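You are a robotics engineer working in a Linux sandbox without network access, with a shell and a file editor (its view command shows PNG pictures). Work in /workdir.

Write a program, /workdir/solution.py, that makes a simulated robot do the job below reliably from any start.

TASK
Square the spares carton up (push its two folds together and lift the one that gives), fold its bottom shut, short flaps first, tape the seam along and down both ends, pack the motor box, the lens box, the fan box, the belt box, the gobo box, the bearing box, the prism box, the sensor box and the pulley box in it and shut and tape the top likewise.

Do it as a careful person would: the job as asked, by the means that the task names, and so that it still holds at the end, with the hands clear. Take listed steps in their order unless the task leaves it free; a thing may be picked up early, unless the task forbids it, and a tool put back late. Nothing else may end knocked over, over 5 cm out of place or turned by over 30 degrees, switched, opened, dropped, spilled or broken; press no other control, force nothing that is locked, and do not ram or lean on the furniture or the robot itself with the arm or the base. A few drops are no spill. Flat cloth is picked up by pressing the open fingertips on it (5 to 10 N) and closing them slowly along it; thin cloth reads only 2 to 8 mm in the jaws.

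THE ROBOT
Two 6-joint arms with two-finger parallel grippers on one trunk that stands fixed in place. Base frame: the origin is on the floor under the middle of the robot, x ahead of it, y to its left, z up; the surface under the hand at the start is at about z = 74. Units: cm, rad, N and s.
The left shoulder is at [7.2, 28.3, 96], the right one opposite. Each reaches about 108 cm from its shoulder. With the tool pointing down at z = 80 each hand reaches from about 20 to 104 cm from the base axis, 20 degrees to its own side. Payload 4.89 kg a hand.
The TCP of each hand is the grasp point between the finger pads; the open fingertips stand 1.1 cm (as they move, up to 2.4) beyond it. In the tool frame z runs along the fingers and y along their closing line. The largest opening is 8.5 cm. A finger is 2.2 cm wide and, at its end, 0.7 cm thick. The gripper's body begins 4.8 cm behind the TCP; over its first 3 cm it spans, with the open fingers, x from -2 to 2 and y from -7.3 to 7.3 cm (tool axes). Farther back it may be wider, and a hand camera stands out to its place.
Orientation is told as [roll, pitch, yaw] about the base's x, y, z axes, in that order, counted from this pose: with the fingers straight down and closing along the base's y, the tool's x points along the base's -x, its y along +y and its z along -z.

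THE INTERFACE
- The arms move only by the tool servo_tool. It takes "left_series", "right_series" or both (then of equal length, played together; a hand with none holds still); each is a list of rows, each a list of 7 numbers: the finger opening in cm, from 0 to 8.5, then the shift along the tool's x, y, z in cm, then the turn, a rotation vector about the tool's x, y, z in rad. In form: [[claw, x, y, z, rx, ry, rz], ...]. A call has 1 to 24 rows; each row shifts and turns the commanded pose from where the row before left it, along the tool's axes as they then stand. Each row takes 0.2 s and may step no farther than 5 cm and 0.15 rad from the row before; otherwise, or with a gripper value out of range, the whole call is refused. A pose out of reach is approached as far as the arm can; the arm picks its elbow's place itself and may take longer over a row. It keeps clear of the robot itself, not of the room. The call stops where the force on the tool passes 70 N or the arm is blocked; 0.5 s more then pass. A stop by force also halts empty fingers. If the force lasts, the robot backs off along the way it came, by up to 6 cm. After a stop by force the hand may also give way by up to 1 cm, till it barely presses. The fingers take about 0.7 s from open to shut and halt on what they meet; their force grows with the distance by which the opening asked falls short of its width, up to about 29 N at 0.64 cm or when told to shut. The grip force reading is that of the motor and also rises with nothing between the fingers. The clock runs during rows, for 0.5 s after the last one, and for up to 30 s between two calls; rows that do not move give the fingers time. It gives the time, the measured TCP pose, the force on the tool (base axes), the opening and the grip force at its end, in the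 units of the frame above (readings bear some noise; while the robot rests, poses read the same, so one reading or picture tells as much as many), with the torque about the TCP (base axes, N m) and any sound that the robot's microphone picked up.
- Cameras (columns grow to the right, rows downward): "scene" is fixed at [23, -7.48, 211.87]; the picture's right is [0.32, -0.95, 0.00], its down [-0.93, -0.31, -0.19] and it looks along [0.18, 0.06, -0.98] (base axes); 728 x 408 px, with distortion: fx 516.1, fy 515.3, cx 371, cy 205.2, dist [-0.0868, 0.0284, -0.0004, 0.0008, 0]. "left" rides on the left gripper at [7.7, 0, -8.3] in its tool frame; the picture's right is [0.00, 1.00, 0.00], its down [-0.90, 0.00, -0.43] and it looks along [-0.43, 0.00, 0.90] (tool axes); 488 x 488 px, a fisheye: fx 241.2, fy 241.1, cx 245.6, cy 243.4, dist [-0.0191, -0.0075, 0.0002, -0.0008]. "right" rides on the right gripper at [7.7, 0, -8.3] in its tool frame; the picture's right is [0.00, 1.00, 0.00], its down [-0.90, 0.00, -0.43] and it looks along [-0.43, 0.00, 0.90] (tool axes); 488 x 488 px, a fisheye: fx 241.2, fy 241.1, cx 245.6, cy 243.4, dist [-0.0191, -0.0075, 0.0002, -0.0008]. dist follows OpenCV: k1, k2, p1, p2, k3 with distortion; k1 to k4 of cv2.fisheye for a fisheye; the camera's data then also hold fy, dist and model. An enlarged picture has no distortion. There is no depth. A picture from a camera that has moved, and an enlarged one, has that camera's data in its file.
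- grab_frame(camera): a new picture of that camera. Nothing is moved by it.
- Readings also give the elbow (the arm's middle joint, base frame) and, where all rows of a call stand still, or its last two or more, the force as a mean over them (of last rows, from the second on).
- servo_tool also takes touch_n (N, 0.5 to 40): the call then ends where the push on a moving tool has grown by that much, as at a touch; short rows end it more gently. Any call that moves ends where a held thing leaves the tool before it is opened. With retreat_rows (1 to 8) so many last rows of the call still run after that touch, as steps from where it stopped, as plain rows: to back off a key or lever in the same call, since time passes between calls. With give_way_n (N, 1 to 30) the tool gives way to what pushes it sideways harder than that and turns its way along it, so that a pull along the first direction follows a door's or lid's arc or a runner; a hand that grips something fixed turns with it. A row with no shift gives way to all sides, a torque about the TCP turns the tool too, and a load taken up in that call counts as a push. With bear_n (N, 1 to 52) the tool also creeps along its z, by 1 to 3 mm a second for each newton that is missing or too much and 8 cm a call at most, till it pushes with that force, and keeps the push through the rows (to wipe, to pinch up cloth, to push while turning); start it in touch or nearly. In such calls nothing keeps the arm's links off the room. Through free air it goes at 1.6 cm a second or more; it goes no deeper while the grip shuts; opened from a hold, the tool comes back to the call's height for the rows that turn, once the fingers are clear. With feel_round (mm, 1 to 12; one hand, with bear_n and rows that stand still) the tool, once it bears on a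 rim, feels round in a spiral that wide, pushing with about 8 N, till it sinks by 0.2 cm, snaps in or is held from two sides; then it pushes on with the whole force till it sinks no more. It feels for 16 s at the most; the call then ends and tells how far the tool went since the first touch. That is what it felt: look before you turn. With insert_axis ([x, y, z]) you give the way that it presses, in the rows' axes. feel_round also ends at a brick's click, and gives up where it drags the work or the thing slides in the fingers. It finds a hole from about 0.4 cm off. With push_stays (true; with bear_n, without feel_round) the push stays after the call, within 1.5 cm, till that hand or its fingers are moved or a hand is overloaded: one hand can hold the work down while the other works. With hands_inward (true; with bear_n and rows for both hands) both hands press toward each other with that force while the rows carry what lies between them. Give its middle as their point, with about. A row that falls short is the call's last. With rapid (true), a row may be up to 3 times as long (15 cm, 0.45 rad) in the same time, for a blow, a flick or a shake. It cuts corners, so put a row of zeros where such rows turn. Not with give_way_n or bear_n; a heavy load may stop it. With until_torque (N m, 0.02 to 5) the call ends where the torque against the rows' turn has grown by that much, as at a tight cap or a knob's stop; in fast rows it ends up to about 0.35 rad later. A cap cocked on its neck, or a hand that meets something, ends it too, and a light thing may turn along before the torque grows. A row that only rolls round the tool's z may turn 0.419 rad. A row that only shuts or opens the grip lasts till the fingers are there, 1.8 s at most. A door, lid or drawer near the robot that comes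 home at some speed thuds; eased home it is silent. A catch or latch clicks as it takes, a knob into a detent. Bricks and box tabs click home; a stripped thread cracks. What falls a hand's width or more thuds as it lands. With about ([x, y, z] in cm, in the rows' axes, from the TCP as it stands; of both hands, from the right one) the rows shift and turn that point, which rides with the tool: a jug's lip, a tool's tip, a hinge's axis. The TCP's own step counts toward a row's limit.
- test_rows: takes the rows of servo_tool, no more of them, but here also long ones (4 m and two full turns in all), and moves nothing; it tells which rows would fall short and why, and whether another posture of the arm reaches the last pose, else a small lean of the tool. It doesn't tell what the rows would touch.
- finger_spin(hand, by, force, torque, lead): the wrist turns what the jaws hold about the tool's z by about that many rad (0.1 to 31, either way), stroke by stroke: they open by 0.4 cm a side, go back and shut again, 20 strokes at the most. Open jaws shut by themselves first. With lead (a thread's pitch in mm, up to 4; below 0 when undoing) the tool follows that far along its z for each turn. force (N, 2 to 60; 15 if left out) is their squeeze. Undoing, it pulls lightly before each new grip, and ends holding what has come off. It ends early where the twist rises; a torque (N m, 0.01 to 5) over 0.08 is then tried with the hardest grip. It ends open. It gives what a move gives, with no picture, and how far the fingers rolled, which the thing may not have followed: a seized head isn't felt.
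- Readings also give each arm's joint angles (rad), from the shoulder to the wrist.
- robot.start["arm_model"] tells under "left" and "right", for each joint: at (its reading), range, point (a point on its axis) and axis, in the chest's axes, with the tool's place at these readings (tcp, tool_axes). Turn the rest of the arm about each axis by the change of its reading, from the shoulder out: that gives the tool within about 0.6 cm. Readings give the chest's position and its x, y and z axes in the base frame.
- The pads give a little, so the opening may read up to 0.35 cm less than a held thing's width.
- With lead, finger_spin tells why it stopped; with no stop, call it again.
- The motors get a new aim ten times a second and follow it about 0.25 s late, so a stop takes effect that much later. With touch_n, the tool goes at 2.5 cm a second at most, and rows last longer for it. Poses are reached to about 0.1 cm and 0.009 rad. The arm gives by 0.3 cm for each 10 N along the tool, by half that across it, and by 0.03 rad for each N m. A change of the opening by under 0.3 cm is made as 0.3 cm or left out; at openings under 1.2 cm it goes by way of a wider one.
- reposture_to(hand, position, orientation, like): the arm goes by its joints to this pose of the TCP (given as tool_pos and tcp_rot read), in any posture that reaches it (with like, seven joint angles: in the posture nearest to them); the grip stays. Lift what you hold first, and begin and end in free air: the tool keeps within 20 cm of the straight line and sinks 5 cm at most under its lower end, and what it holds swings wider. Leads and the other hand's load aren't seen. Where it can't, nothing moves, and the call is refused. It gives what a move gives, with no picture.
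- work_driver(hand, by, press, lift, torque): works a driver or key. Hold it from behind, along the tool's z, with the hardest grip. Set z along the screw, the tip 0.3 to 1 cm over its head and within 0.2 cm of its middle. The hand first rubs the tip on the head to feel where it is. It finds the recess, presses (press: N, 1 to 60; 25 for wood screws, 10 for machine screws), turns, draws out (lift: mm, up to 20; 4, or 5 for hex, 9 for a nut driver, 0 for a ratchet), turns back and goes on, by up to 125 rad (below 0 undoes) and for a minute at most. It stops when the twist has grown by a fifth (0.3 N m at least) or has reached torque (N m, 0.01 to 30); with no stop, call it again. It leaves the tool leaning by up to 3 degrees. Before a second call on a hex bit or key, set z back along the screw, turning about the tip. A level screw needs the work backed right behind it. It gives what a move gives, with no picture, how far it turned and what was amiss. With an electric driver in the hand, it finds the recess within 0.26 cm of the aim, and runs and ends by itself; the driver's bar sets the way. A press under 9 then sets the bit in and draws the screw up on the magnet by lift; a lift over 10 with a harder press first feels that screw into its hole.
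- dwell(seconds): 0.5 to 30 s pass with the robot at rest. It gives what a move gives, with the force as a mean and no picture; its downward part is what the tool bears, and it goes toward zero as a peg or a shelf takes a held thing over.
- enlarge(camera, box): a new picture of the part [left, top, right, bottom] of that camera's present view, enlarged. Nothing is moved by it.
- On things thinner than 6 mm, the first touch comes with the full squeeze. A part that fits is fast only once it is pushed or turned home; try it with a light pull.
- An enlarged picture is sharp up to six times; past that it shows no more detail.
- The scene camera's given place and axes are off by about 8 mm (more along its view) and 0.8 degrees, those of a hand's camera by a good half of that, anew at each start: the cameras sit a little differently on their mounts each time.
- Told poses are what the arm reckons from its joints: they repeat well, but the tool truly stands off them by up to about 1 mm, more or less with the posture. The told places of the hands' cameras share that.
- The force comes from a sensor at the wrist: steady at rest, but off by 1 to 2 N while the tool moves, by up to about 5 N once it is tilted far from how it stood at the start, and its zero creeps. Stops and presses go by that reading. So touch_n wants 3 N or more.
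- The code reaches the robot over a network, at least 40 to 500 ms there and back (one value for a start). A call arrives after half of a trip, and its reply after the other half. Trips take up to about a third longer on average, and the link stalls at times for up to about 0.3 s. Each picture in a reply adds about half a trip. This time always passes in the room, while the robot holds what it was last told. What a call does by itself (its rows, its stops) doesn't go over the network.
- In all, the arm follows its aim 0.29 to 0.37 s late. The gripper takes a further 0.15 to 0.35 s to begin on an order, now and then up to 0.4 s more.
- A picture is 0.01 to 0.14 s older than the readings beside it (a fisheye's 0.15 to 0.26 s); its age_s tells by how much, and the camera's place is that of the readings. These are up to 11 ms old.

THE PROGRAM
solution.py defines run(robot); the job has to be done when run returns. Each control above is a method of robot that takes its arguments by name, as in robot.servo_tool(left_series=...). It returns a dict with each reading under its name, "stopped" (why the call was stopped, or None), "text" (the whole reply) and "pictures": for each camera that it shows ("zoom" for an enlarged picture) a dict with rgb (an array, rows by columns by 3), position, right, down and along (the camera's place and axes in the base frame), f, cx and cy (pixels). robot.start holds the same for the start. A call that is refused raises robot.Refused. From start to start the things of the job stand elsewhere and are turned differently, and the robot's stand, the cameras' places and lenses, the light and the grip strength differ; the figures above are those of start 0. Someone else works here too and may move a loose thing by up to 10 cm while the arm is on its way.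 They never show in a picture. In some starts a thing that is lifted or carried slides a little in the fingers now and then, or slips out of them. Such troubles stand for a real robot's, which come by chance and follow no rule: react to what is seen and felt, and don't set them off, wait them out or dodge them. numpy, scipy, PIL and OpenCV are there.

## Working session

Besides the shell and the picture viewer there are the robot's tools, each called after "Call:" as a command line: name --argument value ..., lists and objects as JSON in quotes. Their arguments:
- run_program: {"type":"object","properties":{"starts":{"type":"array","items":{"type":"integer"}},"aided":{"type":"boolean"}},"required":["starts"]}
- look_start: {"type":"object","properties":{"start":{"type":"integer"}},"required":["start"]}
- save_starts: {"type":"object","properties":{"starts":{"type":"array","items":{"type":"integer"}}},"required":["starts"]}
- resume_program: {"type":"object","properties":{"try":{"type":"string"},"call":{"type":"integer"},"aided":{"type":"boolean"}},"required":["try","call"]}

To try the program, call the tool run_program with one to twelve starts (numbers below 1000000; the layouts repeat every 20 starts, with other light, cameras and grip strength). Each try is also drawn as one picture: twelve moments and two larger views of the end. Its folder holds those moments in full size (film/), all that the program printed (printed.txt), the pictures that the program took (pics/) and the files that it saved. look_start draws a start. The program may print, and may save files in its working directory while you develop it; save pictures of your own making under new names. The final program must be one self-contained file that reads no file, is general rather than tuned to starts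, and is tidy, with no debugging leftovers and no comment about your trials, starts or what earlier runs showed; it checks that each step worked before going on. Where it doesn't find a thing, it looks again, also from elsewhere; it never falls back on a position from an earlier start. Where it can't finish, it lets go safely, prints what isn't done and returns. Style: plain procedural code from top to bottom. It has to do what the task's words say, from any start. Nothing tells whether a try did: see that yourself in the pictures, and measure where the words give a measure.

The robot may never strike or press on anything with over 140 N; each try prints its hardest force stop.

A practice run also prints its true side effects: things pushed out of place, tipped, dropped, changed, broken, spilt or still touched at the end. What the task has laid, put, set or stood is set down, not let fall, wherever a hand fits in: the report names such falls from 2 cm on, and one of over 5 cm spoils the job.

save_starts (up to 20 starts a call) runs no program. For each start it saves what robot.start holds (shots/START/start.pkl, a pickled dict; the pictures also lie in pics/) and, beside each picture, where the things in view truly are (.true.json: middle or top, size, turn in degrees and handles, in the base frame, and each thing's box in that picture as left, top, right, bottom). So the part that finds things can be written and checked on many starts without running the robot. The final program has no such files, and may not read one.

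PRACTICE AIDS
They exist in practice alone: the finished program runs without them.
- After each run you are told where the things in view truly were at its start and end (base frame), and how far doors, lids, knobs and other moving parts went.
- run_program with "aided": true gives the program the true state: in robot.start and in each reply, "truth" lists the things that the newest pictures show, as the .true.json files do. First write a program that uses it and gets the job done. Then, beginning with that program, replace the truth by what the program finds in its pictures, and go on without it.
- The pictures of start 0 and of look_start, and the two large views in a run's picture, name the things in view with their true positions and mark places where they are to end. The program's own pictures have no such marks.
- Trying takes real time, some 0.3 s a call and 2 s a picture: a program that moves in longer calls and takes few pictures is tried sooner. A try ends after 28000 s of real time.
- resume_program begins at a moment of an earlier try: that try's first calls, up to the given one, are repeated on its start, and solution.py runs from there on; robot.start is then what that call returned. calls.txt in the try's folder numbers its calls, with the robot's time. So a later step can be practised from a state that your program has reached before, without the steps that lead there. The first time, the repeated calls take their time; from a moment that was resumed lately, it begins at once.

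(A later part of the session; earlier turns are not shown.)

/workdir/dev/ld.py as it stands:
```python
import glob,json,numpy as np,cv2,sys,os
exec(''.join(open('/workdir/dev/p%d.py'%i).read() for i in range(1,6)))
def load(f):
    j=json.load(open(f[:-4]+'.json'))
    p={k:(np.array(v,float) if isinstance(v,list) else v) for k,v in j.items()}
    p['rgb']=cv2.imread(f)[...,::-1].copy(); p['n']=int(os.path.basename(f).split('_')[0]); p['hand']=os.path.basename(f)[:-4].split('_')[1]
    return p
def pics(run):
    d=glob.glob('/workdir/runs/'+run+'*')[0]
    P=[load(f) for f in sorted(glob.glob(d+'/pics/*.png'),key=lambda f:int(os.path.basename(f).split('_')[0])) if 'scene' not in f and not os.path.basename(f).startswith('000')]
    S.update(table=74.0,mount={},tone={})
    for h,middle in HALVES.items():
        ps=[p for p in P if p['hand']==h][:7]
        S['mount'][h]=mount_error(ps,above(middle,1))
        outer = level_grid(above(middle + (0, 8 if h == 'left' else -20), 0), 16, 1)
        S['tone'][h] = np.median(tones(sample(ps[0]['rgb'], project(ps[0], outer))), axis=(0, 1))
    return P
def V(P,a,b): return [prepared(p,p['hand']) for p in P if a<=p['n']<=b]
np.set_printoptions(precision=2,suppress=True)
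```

```bash
cd /workdir/dev; python3 tl.py 110; for f in /workdir/runs/110_*/log.txt; do grep "^     roll.*@110" $f | sed 's/11.3,//g' | cut -c5-330; done; grep -H "TROUBLE\|passed\|SHORT" /workdir/runs/110_*/log.txt | cut -c15-200
```

```text
110_start127 17.45 6.2 6.1 | -4.5r -2.6r -0.0r
110_start127 10.2 9.0 9.0 | -4.5r -3.3r -1.3r 0.6r
110_start130 17.45 6.1 5.9 | -4.5r -3.3r -1.3r 0.6r
110_start130 10.2 9.0 9.0 | -4.5r -3.3r -2.0r 0.6r
110_start132 17.45 6.2 6.1 | -4.5r
110_start132 10.2 9.0 9.0 | -4.5r -3.3r -2.0r
110_start210 17.45 6.1 5.8 | -4.5r -3.3r -1.3r 0.6r
110_start210 10.2 9.0 9.0 | -4.5r -3.3r -2.0r
110_start306 17.45 0.6-gap-1.1 6.0 | -4.5r -3.3r -0.7r 0.6r
110_start306 17.45 6.1 6.0 | -4.5r -3.3r -0.7r 0.6r
110_start306 10.2 9.0 9.0 | -4.5r -3.3r -2.0r
 roll #210 2.33 -4.5@125:0.5/1.9 -4.5@125:0.4/1.6 -4.5@125:0.4/1.2 -4.5@125:4.0/1.0 -4.5@132:3.9/0.9 -4.5@132:3.5/0.6r -3.9@125:4.3/0.6 -3.3@123:4.0/0.5 -2.6@118:4.2/0.4r -2.0@113:3.7/0.2 -1.3@110:4.2/0.1 -0.7@110:3.8/-0.0 -0.0@110:4.2/-0.1r 0.6@110:3.6/-0.3
 roll #638 2.33 -4.5@125:-0.1/1.9 -4.5@125:0.1/1.6 -4.5@125:3.0/1.3 -4.5@125:5.1/1.1r -3.9@125:2.7/0.9 -3.3@123:3.5/0.8r -2.6@118:3.9/0.7 -2.0@113:4.1/0.5 -1.3@110:3.3/0.4r -0.7@110:3.6/0.2 -0.0@110:3.7/0.1 0.6@110:3.3/-0.1r
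 roll #225 2.2 -4.5@125:0.8/1.9 -4.5@125:2.8/1.6 -4.5@125:4.1/1.3r -3.9@125:4.0/1.2 -3.3@123:5.3/1.2r -2.6@118:4.1/1.1 -2.0@113:4.6/1.0 -1.3@110:5.7/1.1r -0.7@110:3.8/0.9 -0.0@110:6.5/1.0 0.6@110:0.4/0.8r
 roll #629 2.2 -4.5@125:0.6/1.9 -4.5@125:0.5/1.6 -4.5@125:3.6/1.3 -4.5@125:4.5/1.1r -3.9@125:4.1/1.0 -3.3@123:4.6/0.9r -2.6@118:4.7/0.8 -2.0@113:5.0/0.8r -1.3@110:4.7/0.7 -0.7@110:4.6/0.7 -0.0@110:2.8/0.4 0.6@110:0.3/0.2r
 roll #250 2.29 -4.5@125:0.8/1.9 -4.5@125:0.8/1.6 -4.5@125:2.6/1.2 -4.5@125:3.5/1.0 -4.5@125:5.0/0.8r -3.9@125:3.7/0.7 -3.3@123:4.3/0.6 -2.6@118:3.4/0.4 -2.0@113:3.3/0.3 -1.3@110:4.0/0.1 -0.7@110:4.2/0.1 -0.0@110:4.2/0.1 0.6@110:2.1/-0.1
 roll #637 2.29 -4.5@125:0.7/1.9 -4.5@125:-0.3/1.6 -4.5@125:2.6/1.2 -4.5@125:4.3/1.1r -3.9@125:3.4/0.9 -3.3@123:3.9/0.8r -2.6@118:3.6/0.7 -2.0@113:4.0/0.6r -1.3@110:4.7/0.5 -0.7@110:4.9/0.4 -0.0@110:2.3/0.2 0.6@110:1.6/-0.1
 roll #227 2.2 -4.5@125:0.8/1.9 -4.5@125:0.8/1.6 -4.5@125:3.4/1.3 -4.5@125:5.2/1.1r -3.9@125:4.0/1.0 -3.3@123:4.9/1.0r -2.6@118:4.0/0.9 -2.0@113:5.5/0.9 -1.3@110:4.6/0.8r -0.7@110:4.7/0.7 -0.0@110:4.7/0.7 0.6@110:1.5/0.4r
 roll #620 2.2 -4.5@125:0.5/1.9 -4.5@125:0.3/1.6 -4.5@125:3.1/1.3 -4.5@125:4.9/1.1r -3.9@125:3.1/0.9 -3.3@123:4.8/0.9r -2.6@118:4.9/0.8 -2.0@113:5.2/0.8r -1.3@110:5.7/0.8 -0.7@110:5.0/0.8 -0.0@110:2.2/0.5 0.6@110:0.1/0.3
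 roll #217 2.21 -4.5@125:0.4/1.9 -4.5@125:0.4/1.6 -4.5@125:2.5/1.2 -4.5@125:4.8/1.1 -4.5@132:5.7/1.0 -4.5@132:6.4/1.0 -4.0@132:5.9/0.9 -4.3@132:7.2/0.9 -3.6@132:6.1/0.9 -3.9@132:7.5/0.9 -3.9@125:5.6/0.9 -3.3@123:5.5/0.9 -2.6@118:5.2/0.9 -2.0@113:5.7/0.9 -1.3@110:5.2/0.9 -0.7@110:5.3/0.9 -0.0@110:1.3/0.6 0.6@110:0.1/0.4
 roll #265 2.32 -4.5@125:0.9/1.9 -4.5@125:1.5/1.6 -4.5@125:3.5/1.3 -4.5@125:4.9/1.1r -3.9@125:3.3/0.9 -3.3@123:4.4/0.9r -2.6@118:4.3/0.8 -2.0@113:3.8/0.6 -1.3@110:4.4/0.6 -0.7@110:4.1/0.4r -0.0@110:3.9/0.3 0.6@110:3.4/0.1r
 roll #391 2.28 -4.5@125:0.4/1.9 -4.5@125:0.7/1.6 -4.5@125:3.2/1.3 -4.5@125:5.0/1.1r -3.9@125:4.1/1.0 -3.3@123:3.7/0.9r -2.6@118:4.6/0.8 -2.0@113:4.2/0.7 -1.3@110:4.4/0.6 -0.7@110:4.4/0.5r -0.0@110:3.9/0.4 0.6@110:2.9/0.2r
 roll #813 2.2 -4.5@125:0.7/1.9 -4.5@125:1.4/1.6 -4.5@125:3.8/1.3 -4.5@125:4.9/1.1r -3.9@125:5.5/1.1 -3.3@123:4.7/1.0r -2.6@118:5.0/1.0 -2.0@113:4.8/1.0r -1.3@110:4.2/0.8 -0.7@110:4.4/0.8 -0.0@110:3.3/0.6 0.6@110:0.5/0.3
110_start127/log.txt:#410 SHORT t690 L [33.4 31.5 79.9] [-0.4  0.2  0.6] 7.16 R [ 45.2 -38.2 121.5] [ 2.  -0.6  0.8] 5.95   the left hand fell short {'left': array([33.5, 31.5, 76.8])} [
110_start214/log.txt:#299 servo t588 L [ 65.    4.3 103.9] [-0.1  0.3 -0.7] 7.01 R [ 49.1 -50.9  98.3] [0.1 4.4 9.9] 2.59 stopped in row 3 (right hand): the force on the tool passed its 
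110_start214/log.txt:#317 SHORT t622 L [ 65.    4.4 103.9] [-0.2  0.3 -0.6] 7.01 R [ 38.9 -47.3 121.4] [-0.7 -0.1 -0.5] 5.57   the right hand fell short {'right': array([ 38.1, -47. , 12
110_start214/log.txt:#546 SHORT t1100 L [ 48.  24. 104.] [-0.4  0.5 -0.8] 7.01 R [ 45.  -45.5 101.6] [-0.3  0.5  0.4] 5.57   the right hand fell short {'right': array([ 40.5, -43. , 103.
110_start214/log.txt:#549 SHORT t1104 L [ 48.  24. 104.] [-0.4  0.6 -0.8] 7.01 R [ 45.  -45.5 101.6] [-0.3  0.2  0.2] 5.57   the right hand fell short {'right': array([ 47.6, -45.2, 102.
110_start214/log.txt:#552 SHORT t1107 L [ 48.  24. 104.] [-0.8  0.6 -0.6] 7.01 R [ 44.8 -45.6 101.7] [-0.4  0.8  0.2] 5.57   the right hand fell short {'right': array([ 39.1, -45.2, 113.
110_start214/log.txt:#555 SHORT t1110 L [ 48.  24. 104.] [-0.4  0.5 -0.7] 7.01 R [ 44.9 -45.7 101.7] [-0.3  0.8  0.2] 5.57   the right hand fell short {'right': array([ 47.6, -45.2, 112.
110_start214/log.txt:#558 SHORT t1114 L [ 48.  24. 104.] [-0.4  0.6 -0.6] 7.01 R [ 44.7 -45.8 101.9] [-0.7  0.2  0.3] 5.57   the right hand fell short {'right': array([ 38.1, -47. , 121.
110_start214/log.txt:#561 SHORT t1117 L [ 48.  24. 104.] [-0.5  0.6 -0.8] 7.01 R [ 44.7 -45.9 101.9] [-0.7  0.1  0.8] 5.57   the right hand fell short {'right': array([ 47.6, -45.2, 120.
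110_start214/log.txt:#565 SHORT t1122 L [ 48.5  23.1 106.2] [-0.7  1.1 -0.6] 7.01 R [ 44.7 -46.  106. ] [-1.   0.3  0.4] 5.57   the left hand fell short {'left': array([ 58.5,   6. , 111
110_start214/log.txt:#590 SHORT t1174 L [ 48.  24. 104.] [-0.9 -0.1 -1.1] 7.01 R [ 45.7 -46.2 100.7] [-0.5  0.4 -0.3] 5.57   the right hand fell short {'right': array([ 40.5, -43. , 103.
110_start214/log.txt:#593 SHORT t1178 L [ 48.  24. 104.] [-0.9 -0.1 -1.1] 7.01 R [ 45.8 -46.3 100.7] [-0.7  0.5  0.4] 5.57   the right hand fell short {'right': array([ 47.6, -45.2, 102.
110_start214/log.txt:#596 SHORT t1181 L [ 48.  24. 104.] [-0.6 -0.3 -1.1] 7.01 R [ 45.6 -46.4 100.8] [-0.9  1.   0.5] 5.57   the right hand fell short {'right': array([ 39.1, -45.2, 113.
110_start214/log.txt:#599 SHORT t1185 L [ 48.  24. 104.] [-0.8  0.  -1.1] 7.01 R [ 45.6 -46.5 100.8] [-0.7  0.6  0.2] 5.57   the right hand fell short {'right': array([ 47.6, -45.2, 112.
110_start214/log.txt:#602 SHORT t1188 L [ 48.  24. 104.] [-0.6 -0.2 -0.9] 7.01 R [ 45.5 -46.5 100.9] [-1.2  0.7  0.4] 5.57   the right hand fell short {'right': array([ 38.1, -47. , 121.
110_start214/log.txt:#605 SHORT t1192 L [ 48.  24. 104.] [-0.7 -0.1 -1. ] 7.01 R [ 45.5 -46.6 101. ] [-0.5  0.7  0.2] 5.57   the right hand fell short {'right': array([ 47.6, -45.2, 120.
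110_start214/log.txt:#609 SHORT t1196 L [ 48.5  23.1 106.2] [-0.8  0.9 -0.7] 7.01 R [ 45.5 -46.7 105.9] [-0.8  0.2 -0.1] 5.57   the left hand fell short {'left': array([ 58.5,   6. , 111
110_start214/log.txt:#634 SHORT t1249 L [ 48.1  21.6 106.7] [-1.   0.6 -0.9] 7.01 R [ 46.5 -45.1 106.5] [-1.  -0.4  0.1] 5.47   the left hand fell short {'left': array([ 49.2,  -4.8, 114
110_start214/log.txt:#639 SHORT t1255 L [ 47.3  18.8 108.1] [-0.7  0.2 -1. ] 7.01 R [ 46.5 -45.  106.6] [-0.9  0.5  0.2] 5.47   the left hand fell short {'left': array([ 42. ,  -1.3, 118
110_start214/log.txt:#644 SHORT t1260 L [ 47.8  17.1 109.2] [-1.3  0.1 -0.6] 7.01 R [ 46.5 -45.  106.6] [-0.6  0.6  0.1] 5.47   the left hand fell short {'left': array([ 53.5,  -3.6, 123
110_start214/log.txt:TROUBLE #646 the carton was not found as it should stand look_at_carton:740 < seal:1485 < shut_bottom:1593 < run:1625 < run:1732 < <module>:74
110_start306/log.txt:#302 SHORT t520 L [ 53.5 -19.9  92.8] [-3.   4.7 25.2] 7.48 R [ 34.9   8.4 104.8] [ 5.7 -1.8 -3.4] 2.2   the right hand fell short {} [1.073, 0.169, 0.0, 1.965, 0.44
110_start306/log.txt:TROUBLE #302 a move was stopped: the right hand fell short go:186 < tape_left_end:1412 < tape_seam:1437 < seal:1481 < shut_bottom:1593 < run:1625
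110_start306/log.txt:#349 SHORT t603 L [46.3 -9.5 92.8] [-4.7  4.9 23.6] 7.44 R [ 57.8 -24.7 112.8] [ 0.3 -0.4 -0.3] 0.0   the right hand fell short {'right': array([ 57.1, -24.9, 113.1]
```

```bash
cd /workdir/dev; ls; ls ../runs | tail -20; diff bak102/p4.py p4.py
```

```text
bak064
bak073
bak096
bak100
bak101
bak102
cam.py
d1.py
d2.py
d3.py
d4.py
d5.py
d6.py
dbg.py
dry.py
e1.py
e10.py
e11.py
e12.py
e13.py
e2.py
e3.py
e4.py
e5.py
e6.py
e7.py
e8.py
e9.py
ends.py
fl0.py
g1.py
g2.py
g3.py
g4.py
g5.py
gp.py
gun0.py
h1.py
h2.py
h3.py
kin.py
lay.py
ld.py
lf.py
lg.py
lib0.py
mk.sh
model0.py
mont.py
mv.py
o1.py
o2.py
o3.py
o4.py
o5.py
o6.py
o7.py
o8.py
o9.py
off.py
ofl.py
ov.py
p1.py
p2.py
p3.py
p3_old.py
p4.py
p4_old.py
p5.py
pv.py
qv.py
rr.py
rs.py
sl.sh
sq0.py
st.py
sub.py
t1.py
t2.py
t3.py
tapes.py
tf.py
tl.py
tp0.py
tstage.py
x1.py
x2.py
x3.py
x4.py
103_start306
103_start307
103_start308
103_start309
103_start310
103_start311
103_start312
103_start317
104_start306
105_start306
106_start306
107_start306
108_start306
109_start306
110_start127
110_start130
110_start132
110_start210
110_start214
110_start306
279c279,281
<     """Rolls through (s, z, pitch) points of a face of the carton, keeping up a push; returns the last push."""
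---
>     """Rolls through (s, z, pitch) points of a face of the carton and returns the last push.
> 
>     The push is kept up as far as it does not pry the jaws open."""
288c290
<         S['face'] += np.clip(0.7 * (push - newtons) * (sag @ normal), -0.25, 0.4)
---
>         S['face'] += np.clip(0.7 * (push - newtons) * (sag @ normal), -0.25 * (gap('right') < 2.34), 0.4)
307,308c309
<     """Starts the tape low on the right end wall and leads it over the edge."""
<     start = min(5.4, S['top'] / 2 - 0.3)
---
>     """Presses the tape onto the right end wall till it is heard to take, and leads it up over the edge."""
311,312c312,317
<     land(END, -start, 110, (1, 0), 5.5)
<     roll([(END, z, 110) for z in (-start, *np.linspace(-start, 0.6, 10))], (1, 0), 5.5)
---
>     S['heard'] = ''
>     land(END, -4.5, 125, (1, 0), 6.5)
>     for z in (-4.5, -4.5, -4.0, -4.3, -3.6, -3.9):
>         if 'rip' not in S['heard']:
>             roll([(END, z, 132)], (1, 0), 7)
>     roll([(END, z, np.interp(z, [-3.5, -1.5], [125, 110])) for z in np.linspace(-3.9, 0.6, 8)], (1, 0), 5.5)
374,375c379,380
< def is_taped():
<     """Whether orange tape shows all along the seam and down both ends."""
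---
> def is_taped(leg):
>     """Whether orange tape shows all along the seam and that far down both ends."""
377c382
<     spots = [(s, 0) for s in range(-10, 11, 2)] + [(s, -z) for s in (-END, END) for z in (1, 2, 3, 4)]
---
>     spots = [(s, 0) for s in range(-10, 11, 2)] + [(s, -z) for s in (-END, END) for z in np.linspace(1, leg, 5)]
400c405
<     for _ in range(4):
---
>     for leg in (5, 5, 3.6, 3.6):
409c414
<         if is_taped():
---
>         if is_taped(leg):
```

```bash
cd /workdir/dev; cat p1.py; cat p4.py
```

```text
"""Squares up, tapes, packs and seals the spares carton with two arms."""
import re

import cv2
import numpy as np
from scipy.optimize import least_squares, linear_sum_assignment
from scipy.spatial.transform import Rotation

HANDS = ('left', 'right')
UP = np.array([0.0, 0.0, 1.0])
DOWN = np.diag([-1.0, 1.0, -1.0])        # tool axes with the fingers straight down
S = {}                                   # the robot, its last reading and what is known of the scene

# The carton, in cm: inner length and width, the walls' height, the flaps' depth, the card's thickness.
LENGTH, WIDTH, WALL, FLAP, CARD = 22.0, 15.0, 9.6, 7.5, 0.35
FLAT_LENGTH, TUBE = LENGTH + WIDTH, WALL + 2 * FLAP
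OUTER = (LENGTH + 2 * CARD, WIDTH + 2 * CARD)
ONE_END_SHUT, BOTH_ENDS_SHUT = 17.45, 10.2

# The boxes in the order of packing: size and colour.
BOXES = {
    'motor': ((4.6, 4.6, 3.6), (70, 70, 72)),
    'lens': ((4.2, 4.2, 3.2), (232, 232, 228)),
    'fan': ((4.5, 4.5, 2.4), (75, 130, 205)),
    'belt': ((4.0, 5.2, 2.2), (238, 206, 55)),
    'gobo': ((3.8, 3.8, 2.0), (140, 95, 185)),
    'bearing': ((3.4, 3.4, 2.8), (220, 80, 75)),
    'prism': ((4.0, 4.0, 3.0), (85, 162, 100)),
    'sensor': ((3.2, 5.0, 2.0), (240, 148, 52)),
    'pulley': ((3.2, 3.2, 2.6), (172, 174, 178)),
}

# The tape gun's own frame has x toward its nose and y toward its roll.
HUB = np.array([3.6, 0.9, 5.4])


class Trouble(Exception):
    """A step did not work and cannot be repaired."""


# ---------------------------------------------------------------- geometry

def vec(*v):
    return np.array(v, float)


def unit(v):
    return np.asarray(v, float) / np.linalg.norm(v)


def rot(axis, deg):
    return Rotation.from_rotvec(unit(axis) * np.radians(deg)).as_matrix()


def wrap(deg, period=360.0):
    return (deg + period / 2) % period - period / 2


def axes(yaw):
    """The level directions along and across a heading."""
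    R = rot(UP, yaw)
    return R[:, 0], R[:, 1]


def down(yaw):
    return rot(UP, yaw) @ DOWN


def leaning(out, deg):
    """Tool axes with the camera side facing `out` and the hand leaning that way."""
    t = np.radians(deg)
    z = -out * np.sin(t) - UP * np.cos(t)
    x = out * np.cos(t) - UP * np.sin(t)
    return np.column_stack([x, np.cross(z, x), z])


def turn_between(a, b):
    return Rotation.from_matrix(a.T @ b).as_rotvec()


def above(p, height):
    """The point at that height over the table, over p."""
    return vec(p[0], p[1], S['table'] + height)


def tip_reach(opening):
    """How far the fingertips stand beyond the TCP at an opening."""
    return float(np.interp(opening, [0, 2, 4, 6, 8.5], [2.4, 2.35, 2.2, 1.85, 1.1]))


# ---------------------------------------------------------------- moving

def call(name, **args):
    reply = getattr(S['robot'], name)(**args)
    if 'left_tool_pos' in reply:
        S['reading'] = reply
    S['heard'] += str(reply.get('heard') or '')
    S['moved'] = name in ('servo_tool', 'reposture_to')
    return reply


def pose(hand):
    r = S['reading']
    return vec(*r[hand + '_tool_pos']), Rotation.from_euler('xyz', r[hand + '_tcp_rot']).as_matrix() @ DOWN


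def force(hand):
    return vec(*S['reading'][hand + '_wrist_force'])


def gap(hand):
    return S['reading'][hand + '_finger_gap']


def rest(seconds=0.5):
    call('dwell', seconds=seconds)


def plan(ways, step, turn):
    """Each hand's states at short steps through its waypoints, and the waypoint that each step leads to."""
    path = {h: [S['aim'][h] + (S['opening'][h],)] for h in ways}
    leads_to = []
    for i in range(max(map(len, ways.values()))):
        legs = {h: (path[h][-1], w[min(i, len(w) - 1)]) for h, w in ways.items()}
        n = int(np.ceil(max(max(np.linalg.norm(b[0] - a[0]) / step, np.linalg.norm(turn_between(a[1], b[1])) / turn, 1)
                            for a, b in legs.values())))
        leads_to += [i] * n
        for h, (a, b) in legs.items():
            spin = turn_between(a[1], b[1])
            path[h] += [(a[0] + (b[0] - a[0]) * t, a[1] @ Rotation.from_rotvec(spin * t).as_matrix(),
                         b[2] if len(b) > 2 else a[2]) for t in np.arange(1, n + 1) / n]
    return path, leads_to


def rows(states):
    """The servo's rows from each state (position, axes, opening) to the next."""
    return [[float(v) for v in (b[2], *a[1].T @ (b[0] - a[0]), *turn_between(a[1], b[1]))]
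            for a, b in zip(states, states[1:])]


def in_reach(*stops):
    """Whether both hands can go through some pairs of states."""
    series = {h + '_series': rows([S['aim'][h]] + [stop[h] for stop in stops]) for h in HANDS}
    return 'fall short' not in call('test_rows', **series)['text']


def arrived(hand):
    (p, R), (aim, aim_axes) = pose(hand), S['aim'][hand]
    slack = 1 + np.linalg.norm(force(hand)) / 15
    return np.linalg.norm(p - aim) < 0.7 * slack and np.linalg.norm(turn_between(R, aim_axes)) < 0.05 * slack


def move(left=None, right=None, step=4.0, turn=0.14, **options):
    """Drives the hands together through waypoints (position, axes[, opening]).

    Returns why the move ended early, or None. It goes on when something merely leaves the fingers."""
    ways = {h: [w] if isinstance(w, tuple) else w for h, w in zip(HANDS, (left, right)) if w is not None}
    path, leads_to = plan(ways, step, turn)
    for i in range(0, len(leads_to), 24):
        series = {}
        for h in ways:
            part = path[h][i:i + 25]
            series[h + '_series'] = rows(part)
            S['aim'][h], S['opening'][h] = part[-1][:2], part[-1][2]
        why = call('servo_tool', **series, **options)['stopped']
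        if why:
            S['aim'] = {h: pose(h) for h in HANDS}
            if 'held thing' not in why:
                return why
            row = re.search(r'row (\d+)', why)
            reached = leads_to[min(i + int(row[1]) - 1 if row else i, len(leads_to) - 1)]
            return move(**{h: w[min(reached, len(w) - 1):] for h, w in ways.items()}, step=step, turn=turn, **options)
        if not all(map(arrived, ways)):
            rest()
        short = [h for h in ways if not arrived(h)]
        if short:
            S['aim'].update({h: pose(h) for h in short})
            return 'the %s hand fell short' % short[0]
    return None


def go(left=None, right=None, **options):
    """A move that has to arrive."""
    why = move(left, right, **options)
    if why:
        raise Trouble('a move was stopped: ' + why)


def shifted(hand, by):
    p, R = S['aim'][hand]
    return p + by, R


def grip(hand, opening):
    move(**{hand: S['aim'][hand] + (opening,)})


# ---------------------------------------------------------------- folding the flaps

def on_carton(s, w, z):
    """A point along the seam, across it and over the shut flaps' surface."""
    along, across = axes(S['carton'][2])
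    return above(S['carton'], S['top'] + z) + along * s + across * w


def on_flap(out, deg, radius, aside, R, opening):
    """The hand's pose that has a fingertip on the outside of the flap facing `out`, folded by an angle."""
    along = axes(S['carton'][2])[0]
    if abs(out @ along) > 0.5:
        hinge = on_carton(0, aside, -0.68) + out * (LENGTH + CARD) / 2
    else:
        hinge = on_carton(aside, 0, -0.25) + out * (WIDTH + CARD) / 2
    c, s = np.cos(np.radians(deg)), np.sin(np.radians(deg))
    normal = out * c + UP * s
    thickness = np.abs(normal @ R[:, :2]) @ (1.1, 0.35 if opening else 0.7)
    tip = hinge + (UP * c - out * s) * radius + normal * (CARD / 2 + thickness)
    return tip - R[:, 2] * tip_reach(opening) - out * (opening / 2 + 0.35) * bool(opening), R, opening


def press(hand, newtons):
    """Lowers a hand till it bears on the flaps with that force; returns how high its fingertips are over them."""
    for _ in range(5):
        missing = newtons - force(hand)[2]
        if abs(missing) < 3 or gap(hand) > S['opening'][hand] + 0.6:
            break
        move(**{hand: shifted(hand, -UP * np.clip(missing / 30, -0.6, 0.6))}, step=0.4)
    p, R = pose(hand)
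    return (p + R[:, 2] * tip_reach(gap(hand)) - on_carton(0, 0, 0))[2] - 1.1 * abs(R[2, 0])


def holding_down(s, w, z):
    """The left hand's pose with a fingertip on each long flap."""
    return on_carton(s, w, z + tip_reach(7)), down(S['carton'][2]), 7.0


def lifted(way, by):
    return (way[0] + UP * by, *way[1:])


def fold_short_flaps():
    """Folds both short flaps at once and leaves the left hand's open fingers on them; tells whether it feels them."""
    yaw = S['carton'][2]
    along = axes(yaw)[0]

    def left(deg):
        return on_flap(-along, deg, np.interp(deg, [45, 90], [5.5, 6.57]), 2.3, down(yaw - 90), 8.5)

    def right(deg):
        return on_flap(along, deg, np.interp(deg, [45, 80], [5.5, 3.6]), 2.3, leaning(along, 45), 0)

    go(left=lifted(left(-20), 8), right=lifted(right(-20), 8))
    if move(left=left(-20), right=right(-20), step=2):
        return False
    idle = force('left')[2]
    stopped = move(left=[left(a) for a in (0, 15, 30, 45, 55, 60, 66, 78, 94)],
                   right=[right(a) for a in (0, 15, 30, 45, 55, 70, 85, 94, 94)], step=0.8)
    go(right=shifted('right', along * 4 + UP * 4), step=2.5)
    return not stopped and force('left')[2] - idle > 1.5


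def fold_long_flaps():
    """Folds the long flaps and leaves the left hand holding both; tells whether they lie flat."""
    yaw = S['carton'][2]
    along, across = axes(yaw)
    angles = (-5, 5, 15, 25, 35, 45, 60, 75, 90)

    def near(deg):
        radius = np.interp(deg, [-5, 45, 90], [7.3, 6.5, 5.2])
        return on_flap(-across, deg, radius, 4, leaning(axes(yaw - 30)[0], 45), 0)

    def far(deg):
        radius = np.interp(deg, [-5, 45, 90], [6.8, 6.0, 3.82])
        return on_flap(across, deg, radius, -7, down(yaw), 7.0)

    go(right=[(on_carton(15, -9, 9), leaning(along, 45), 0), lifted(near(-20), 3), near(-20)], step=2.5)
    move(right=[near(a) for a in angles], step=0.8)
    heights = [press('right', 22)]
    go(left=[shifted('left', UP * 10), lifted(far(-20), 5), far(-20)], step=2.5)
    move(left=[far(a) for a in angles], step=0.8)
    heights.append(press('left', 26))
    go(right=shifted('right', along * 5 + UP * 10))
    return max(heights) < 0.8


# ---------------------------------------------------------------- taping

END = OUTER[0] / 2                       # the end walls' place along the seam
HANDLE = vec(-4.5, -1.6, 2.6)            # where the jaws take the gun
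ROLLER = vec(14.15, -5.05, 2.9)
NOSE = vec(18.8, -3.38, 0.08)            # from the TCP to the roller while the gun hangs in the jaws
SMALL_SLIDE, FULL_SLIDE = 4.0, 11.0      # how far the gun may slide in the jaws, and how far before it leaves them
CARRYING = (-0.92, 0.55, 0, 1.48, 0.46, 0.78, -0.35)   # the right arm's posture at the gun's place
TAPING = (-0.51, 0.12, 0, 2.14, 0.69, -0.45, 0.26)     # and at the carton


def gun_pose(roller, yaw, pitch, rolled=90, slid=0.0, tipped=0.0):
    """The right hand's pose for the roller's place, with the gun's nose pitched down by an angle."""
    R = rot(UP, yaw) @ rot((0, 1, 0), pitch) @ rot((1, 0, 0), rolled)
    return roller - R @ (NOSE + (slid, 0, 0)), R @ rot((0, 1, 0), -tipped) @ DOWN


def gun_at(s, z, pitch):
    return gun_pose(on_carton(s, 0, z), S['carton'][2], pitch, 90, *S['slide'])


def has_gun():
    return abs(gap('right') - 2.1) < 0.4


def see_slide():
    """Measures how far the gun has slid in the jaws since it was gripped and, if enough of it shows, tipped."""
    if not has_gun():
        return
    handle = handle_in_jaws()
    if handle is None:
        S['slide'] = FULL_SLIDE, 0
        return
    (back, up), (first_back, first_up) = handle, S['handle']
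    level, radius = np.median(first_up), np.maximum(np.hypot(back, up), 2.5)
    tipped = np.degrees(np.median(np.arctan2(up, back) - np.arcsin(np.clip(level / radius, -1, 1))))
    slid = np.hypot(first_back[0], first_up[0]) - radius[0]
    if slid > -3:
        S['slide'] = slid, tipped if slid < SMALL_SLIDE and abs(tipped) < 35 else S['slide'][1]


def rearing(at):
    """The poses that rear the gun up from where it lies while its nose stays on the table."""
    roller, poses = placed([ROLLER], at)[0], []
    for t in np.linspace(0, 1, 13):
        level = np.cos(np.radians(55 * t)) * np.cos(np.radians(90 * t))
        height = ROLLER[2] * level + 1.2 * np.sqrt(1 - level ** 2) - 0.3
        poses.append(gun_pose(above(roller, height), at[2] * (1 - t) - 8 * t, 55 * t, 90 * t, *S['slide']))
    return poses


def gun_stations():
    """The gun's poses on either side of the wrist's turn, by the arm's postures there."""
    height = 12 + max(S['slide'][0], 0)
    return {CARRYING: gun_pose(above(vec(58, -56), height), -8, 70),
            TAPING: gun_pose(above(on_carton(15, 0, 0), height), S['carton'][2], 105)}


def turn_wrist(start, end):
    """Takes the gun from one station to the other by the joints, which turns the wrist over."""
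    go(right=gun_stations()[start])
    p, R = gun_stations()[end]
    angles = Rotation.from_matrix(R @ DOWN).as_euler('xyz')
    for _ in range(8):
        try:
            call('reposture_to', hand='right', position=p.tolist(), orientation=angles.tolist(), like=list(end))
        except S['robot'].Refused:
            continue
        S['aim']['right'] = pose('right')
        if np.linalg.norm(pose('right')[0] - p) < 1:
            see_slide()
            return
    raise Trouble('the right arm could not turn its wrist over')


def on_handle(at):
    return placed([HANDLE], at)[0], down(at[2])


def grip_gun(at):
    """Shuts the jaws on the handle of the gun as it lies; tells whether they have it."""
    if not move(right=[lifted(on_handle(at), 16) + (6,), lifted(on_handle(at), 5)]):
        if not move(right=on_handle(at), step=0.5, touch_n=6):
            grip('right', 0)
    return has_gun()


def in_place(at):
    return np.linalg.norm((at - S['gun']) / (2.2, 2.2, 14)) < 1


def take_gun():
    """Takes the gun by its handle and rears it up; tells whether the hand has it firmly."""
    for attempt in range(4):
        at = look_at_gun(S['gun'])
        if at is None:
            break
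        if attempt == 0 and not in_place(at):
            S['gun'] = at
        if grip_gun(at):
            S.update(handle=handle_in_jaws(), slide=(0, 0))
            if S['handle'] and not move(right=rearing(at)[1:], turn=0.08):
                go(right=[shifted('right', UP * 4), gun_stations()[CARRYING]])
                see_slide()
                if has_gun() and S['slide'][0] < SMALL_SLIDE:
                    return True
                if has_gun():
                    put_gun_back()
        grip('right', 6)
    return False


def release_gun():
    grip('right', 5.5)
    move(right=shifted('right', -S['aim']['right'][1][:, 2] * 7), step=1.5)


def put_gun_back():
    """Lays the gun down as it lay."""
    poses = [lifted(way, 0.7) for way in rearing(S['gun'])[::-1]]
    if not move(right=lifted(poses[0], 6)):
        move(right=poses, step=1.5, turn=0.08)
        move(right=shifted('right', -UP * 1.2), step=0.1, touch_n=4)
    release_gun()


def lay_hanging_gun(start, end, lean):
    """Lands the hanging gun on its nose, draws the handle back and down and at last leans it over."""
    along, across = axes(S['gun'][2])

    def hand(up):
        sideways, backward = np.interp(up, [0.1, 0.6], [lean, 0]), np.interp(up, [0.6, 1], [0, -20])
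        return rot(along, sideways) @ rot(across, backward) @ down(S['gun'][2])

    move(right=(above(start, 32), hand(1)), step=2)
    move(right=(above(start, 24), hand(1)), step=0.25, touch_n=3)
    span = pose('right')[0] - end
    if gap('right') > 1.7:
        move(right=[(end + span * up ** vec(1.7, 1.7, 1), hand(up)) for up in np.linspace(1, 0, 11)],
             step=1.0, turn=0.08, touch_n=40)


def carry_gun_home(middle, yaw, pitch, rolled):
    """Lifts the fallen gun by its handle's end and lays it down in its place, rolled toward its right side."""
    p = middle + rot(UP, yaw) @ rot((0, 1, 0), pitch) @ vec(-2.4, 0, 0) + UP * 1.6
    lean, aside, height = {0: (0, -1.6, 4.8), 90: (-45, -1.6, 6.5), 180: (80, 3, 8.8), -90: (45, 1.9, 7.6)}[rolled]
    start, end = placed([(10.5, aside, 48 if p[1] > S['carton'][1] - 15 else 36), (-12.5, aside, height)], S['gun'])
    bearing = np.degrees(np.arctan2(*(p - SHOULDERS['right'])[1::-1]))
    yaw = bearing + np.clip(wrap(yaw - bearing), -170, 170)
    near = SHOULDERS['right'] + (p - SHOULDERS['right']) * min(82 / np.linalg.norm((p - SHOULDERS['right'])[:2]), 1)
    if move(right=[(above(near, 32), down(yaw * t), 6) for t in (0, 0.5, 1)] + [(p + UP * 12, down(yaw))]):
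        return
    move(right=(p, down(yaw)), step=0.5, touch_n=6)
    grip('right', 0)
    if 1.7 < gap('right') < 3.9:
        for t in (0, 0.5, 1):
            move(right=(start + (1 - t) * (near - start) * (1, 1, 0), down(yaw + (S['gun'][2] - yaw) * t)),
                 step=2, turn=0.1)
        lay_hanging_gun(start, end, lean)
    release_gun()


def fetch_gun():
    """Checks that the gun lies in its place; if not, slides it there, or searches the table and carries it there."""
    for _ in range(7):
        at = look_at_gun(S['gun'], 16, 60)
        if at is None:
            pictures = tour(SEARCH, {'left': vec(44, 6), 'right': vec(58, -46)})
            found = find_fallen_gun([prepared(p, h) for h in HANDS for p in pictures[h]])
            if found is None:
                break
            stand_by('left')
            carry_gun_home(*found)
        elif in_place(at):
            return
        else:
            if grip_gun(at):
                move(right=lifted(on_handle(S['gun']), 0.2), step=1.0, turn=0.08)
            release_gun()
    print('The tape gun slipped and is not back in its place.')


def give(pitch):
    """How far the gun gives in the jaws for each newton, in the seam's plane: more across its handle."""
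    c, s = np.cos(np.radians(pitch)), np.sin(np.radians(pitch))
    return 0.025 * np.outer((-c, s), (-c, s)) + 0.13 * np.outer((s, c), (s, c))


def roll(points, normal, newtons):
    """Rolls through (s, z, pitch) points of a face of the carton and returns the last push.

    The push is kept up as far as it does not pry the jaws open."""
    normal = vec(*normal)
    for s, z, pitch in points:
        sag = give(pitch) @ normal
        move(right=gun_at(*vec(s, z) + normal * S['face'] - newtons * sag, pitch), step=1.0, turn=0.08)
        if not has_gun():
            raise Trouble('the tape gun slipped out of the jaws')
        felt = force('right') - S['idle']
        push = vec(felt @ axes(S['carton'][2])[0], felt[2]) @ normal
        S['face'] += np.clip(0.7 * (push - newtons) * (sag @ normal), -0.25 * (gap('right') < 2.34), 0.4)
    return push


def land(s, z, pitch, normal, newtons):
    """Feels the roller onto a face of the carton."""
    for settle in (see_slide, rest):
        if S['slide'][0] == FULL_SLIDE:
            raise Trouble('the tape gun slid too far in the jaws')
        go(right=gun_at(*vec(s, z) + 2.8 * vec(*normal), pitch), step=1.0, turn=0.08)
        settle()
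    S['idle'] = force('right')
    for S['face'] in np.arange(2.1, -1.5, -0.3):
        if roll([(s, z, pitch)], normal, newtons) > 0.6 * newtons:
            return
    raise Trouble('the roller did not meet the carton')


def tape_right_end():
    """Presses the tape onto the right end wall till it is heard to take, and leads it up over the edge."""
    if force('left')[2] < 10:
        press('left', 16)
    S['heard'] = ''
    land(END, -4.5, 125, (1, 0), 6.5)
    for z in (-4.5, -4.5, -4.0, -4.3, -3.6, -3.9):
        if 'rip' not in S['heard']:
            roll([(END, z, 132)], (1, 0), 7)
    roll([(END, z, np.interp(z, [-3.5, -1.5], [125, 110])) for z in np.linspace(-3.9, 0.6, 8)], (1, 0), 5.5)
    go(right=[gun_at(11.7, 1.9, 105), gun_at(10.8, 2.2, 75)], step=1, turn=0.08)
    land(10.6, 0, 70, (0, 1), 7)
    roll([(s, 0, 70) for s in (10.4, 10, 9, 8)], (0, 1), 9)


def tape_along():
    """Rolls along the seam while the left hand changes over to the taped end.

    A carton that stands on its open flaps leans under that hand and springs back as it lets go."""
    go(left=[holding_down(-7, 0, 7), holding_down(-7, 18, 11)])
    S['carton'] = S['carton'] - axes(S['carton'][2])[1] * 0.08 * (S['top'] - BOTH_ENDS_SHUT)
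    roll([(s, 0, 66) for s in (6.5, 4.5, 2, -0.5, -3, -5.5, -8, -9.5)], (0, 1), 9)
    roll([(-10, 0, pitch) for pitch in (50, 30)], (0, 1), 5)
    go(left=[holding_down(6, 16, 11), holding_down(6, 0, 7)])
    go(left=holding_down(6, 0, 1), step=2)
    move(left=holding_down(6, 0, -0.4), step=0.5)
    press('left', 28)
    roll([(s, 0, 30) for s in (-11, -11.8)], (0, 1), 5)


def tape_left_end():
    """Rolls down the left end wall while tape is heard paying out, and tips the blade in till it snaps."""
    go(right=[gun_at(-13.1, 0.8, 30), gun_at(-13.4, 0.5, 5)], step=0.6)
    land(-END, -1, 5, (-1, 0), 5)
    rips = []
    for depth in np.arange(1.3, 5.7, 0.35):
        S['heard'] = ''
        roll([(-END, -depth, np.interp(depth, [3, 6], [5, 15]))], (-1, 0), 5)
        if 'rip' in S['heard'] and depth > 1.5:
            rips.append(depth)
        if rips and rips[-1] > max(rips[0] + 1.3, 3.6):
            break
    for pitch in (25, 35, 44, 48, 52, 56, 60):
        S['heard'] = ''
        roll([(-END, -depth - 0.15, pitch)], (-1, 0), 4)
        if pitch > 40 and 'snap' in S['heard']:
            break
    go(right=gun_at(-14.5, -depth, 44), step=1.5)


def tape_seam():
    """Tapes up the right end, along the seam and down the left end, and takes the gun away again."""
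    along, across = axes(S['carton'][2])
    turn_wrist(CARRYING, TAPING)
    try:
        tape_right_end()
        tape_along()
        tape_left_end()
    except Trouble as why:
        print('The taping was broken off because %s.' % why)
    go(left=[shifted('left', UP * 7), shifted('left', UP * 11 + across * 16), holding_down(-7, 22, 11)])
    see_slide()
    p, R = S['aim']['right']
    s = (p + R @ DOWN @ (NOSE + (S['slide'][0], 0, 0)) - on_carton(0, 0, 0)) @ along
    go(right=[shifted('right', along * np.sign(s) * 1.5),
              gun_at(s + np.sign(s) * 1.5, 5, np.interp(s, [-16, 15], [60, 90]))], step=2.5)
    go(right=[gun_at(15, 5, 90), gun_stations()[TAPING]])
    see_slide()
    turn_wrist(TAPING, CARRYING)


def is_taped(leg):
    """Whether orange tape shows all along the seam and that far down both ends."""
    move(left=viewpoint(on_carton(-END, 0, -4), -75, 55, 24), right=viewpoint(on_carton(END, 0, -4), 95, 55, 24))
    spots = [(s, 0) for s in range(-10, 11, 2)] + [(s, -z) for s in (-END, END) for z in np.linspace(1, leg, 5)]
    points = np.array([[on_carton(s, w, z) for w in (-1.3, 0, 1.3, -5, 5)] for s, z in spots])
    contrast = []
    for hand, hidden_end in zip(HANDS, (END, -END)):
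        v = view(hand)
        orange = tones(sample(v['smooth'], project(v, points))) @ (1, -1)
        visible = [s != hidden_end for s, _ in spots]
        contrast.append((np.median(orange[:, :3], axis=1) - orange[:, 3:].mean(1)) * visible)
    raise_hands(32)
    return np.max(contrast, axis=0).min() > 0.12


def seal(stance, top):
    """Shuts and tapes the upper end of the standing carton, whose flaps will lie at that height."""
    S['top'] = top
    shut = block(*OUTER, 0, top)
    for _ in range(3):
        stand_carton(stance)
        if fold_short_flaps():
            break
        look_at_carton([stance[0]])
    else:
        raise Trouble('the short flaps could not be folded')
    for leg in (5, 5, 3.6, 3.6):
        if fold_long_flaps():
            look_at_carton([shut], ('right',))
            if take_gun():
                tape_seam()
            if has_gun():
                put_gun_back()
            fetch_gun()
        look_at_carton([shut])
        if is_taped(leg):
            return
    raise Trouble('the seam could not be shut and taped')
```

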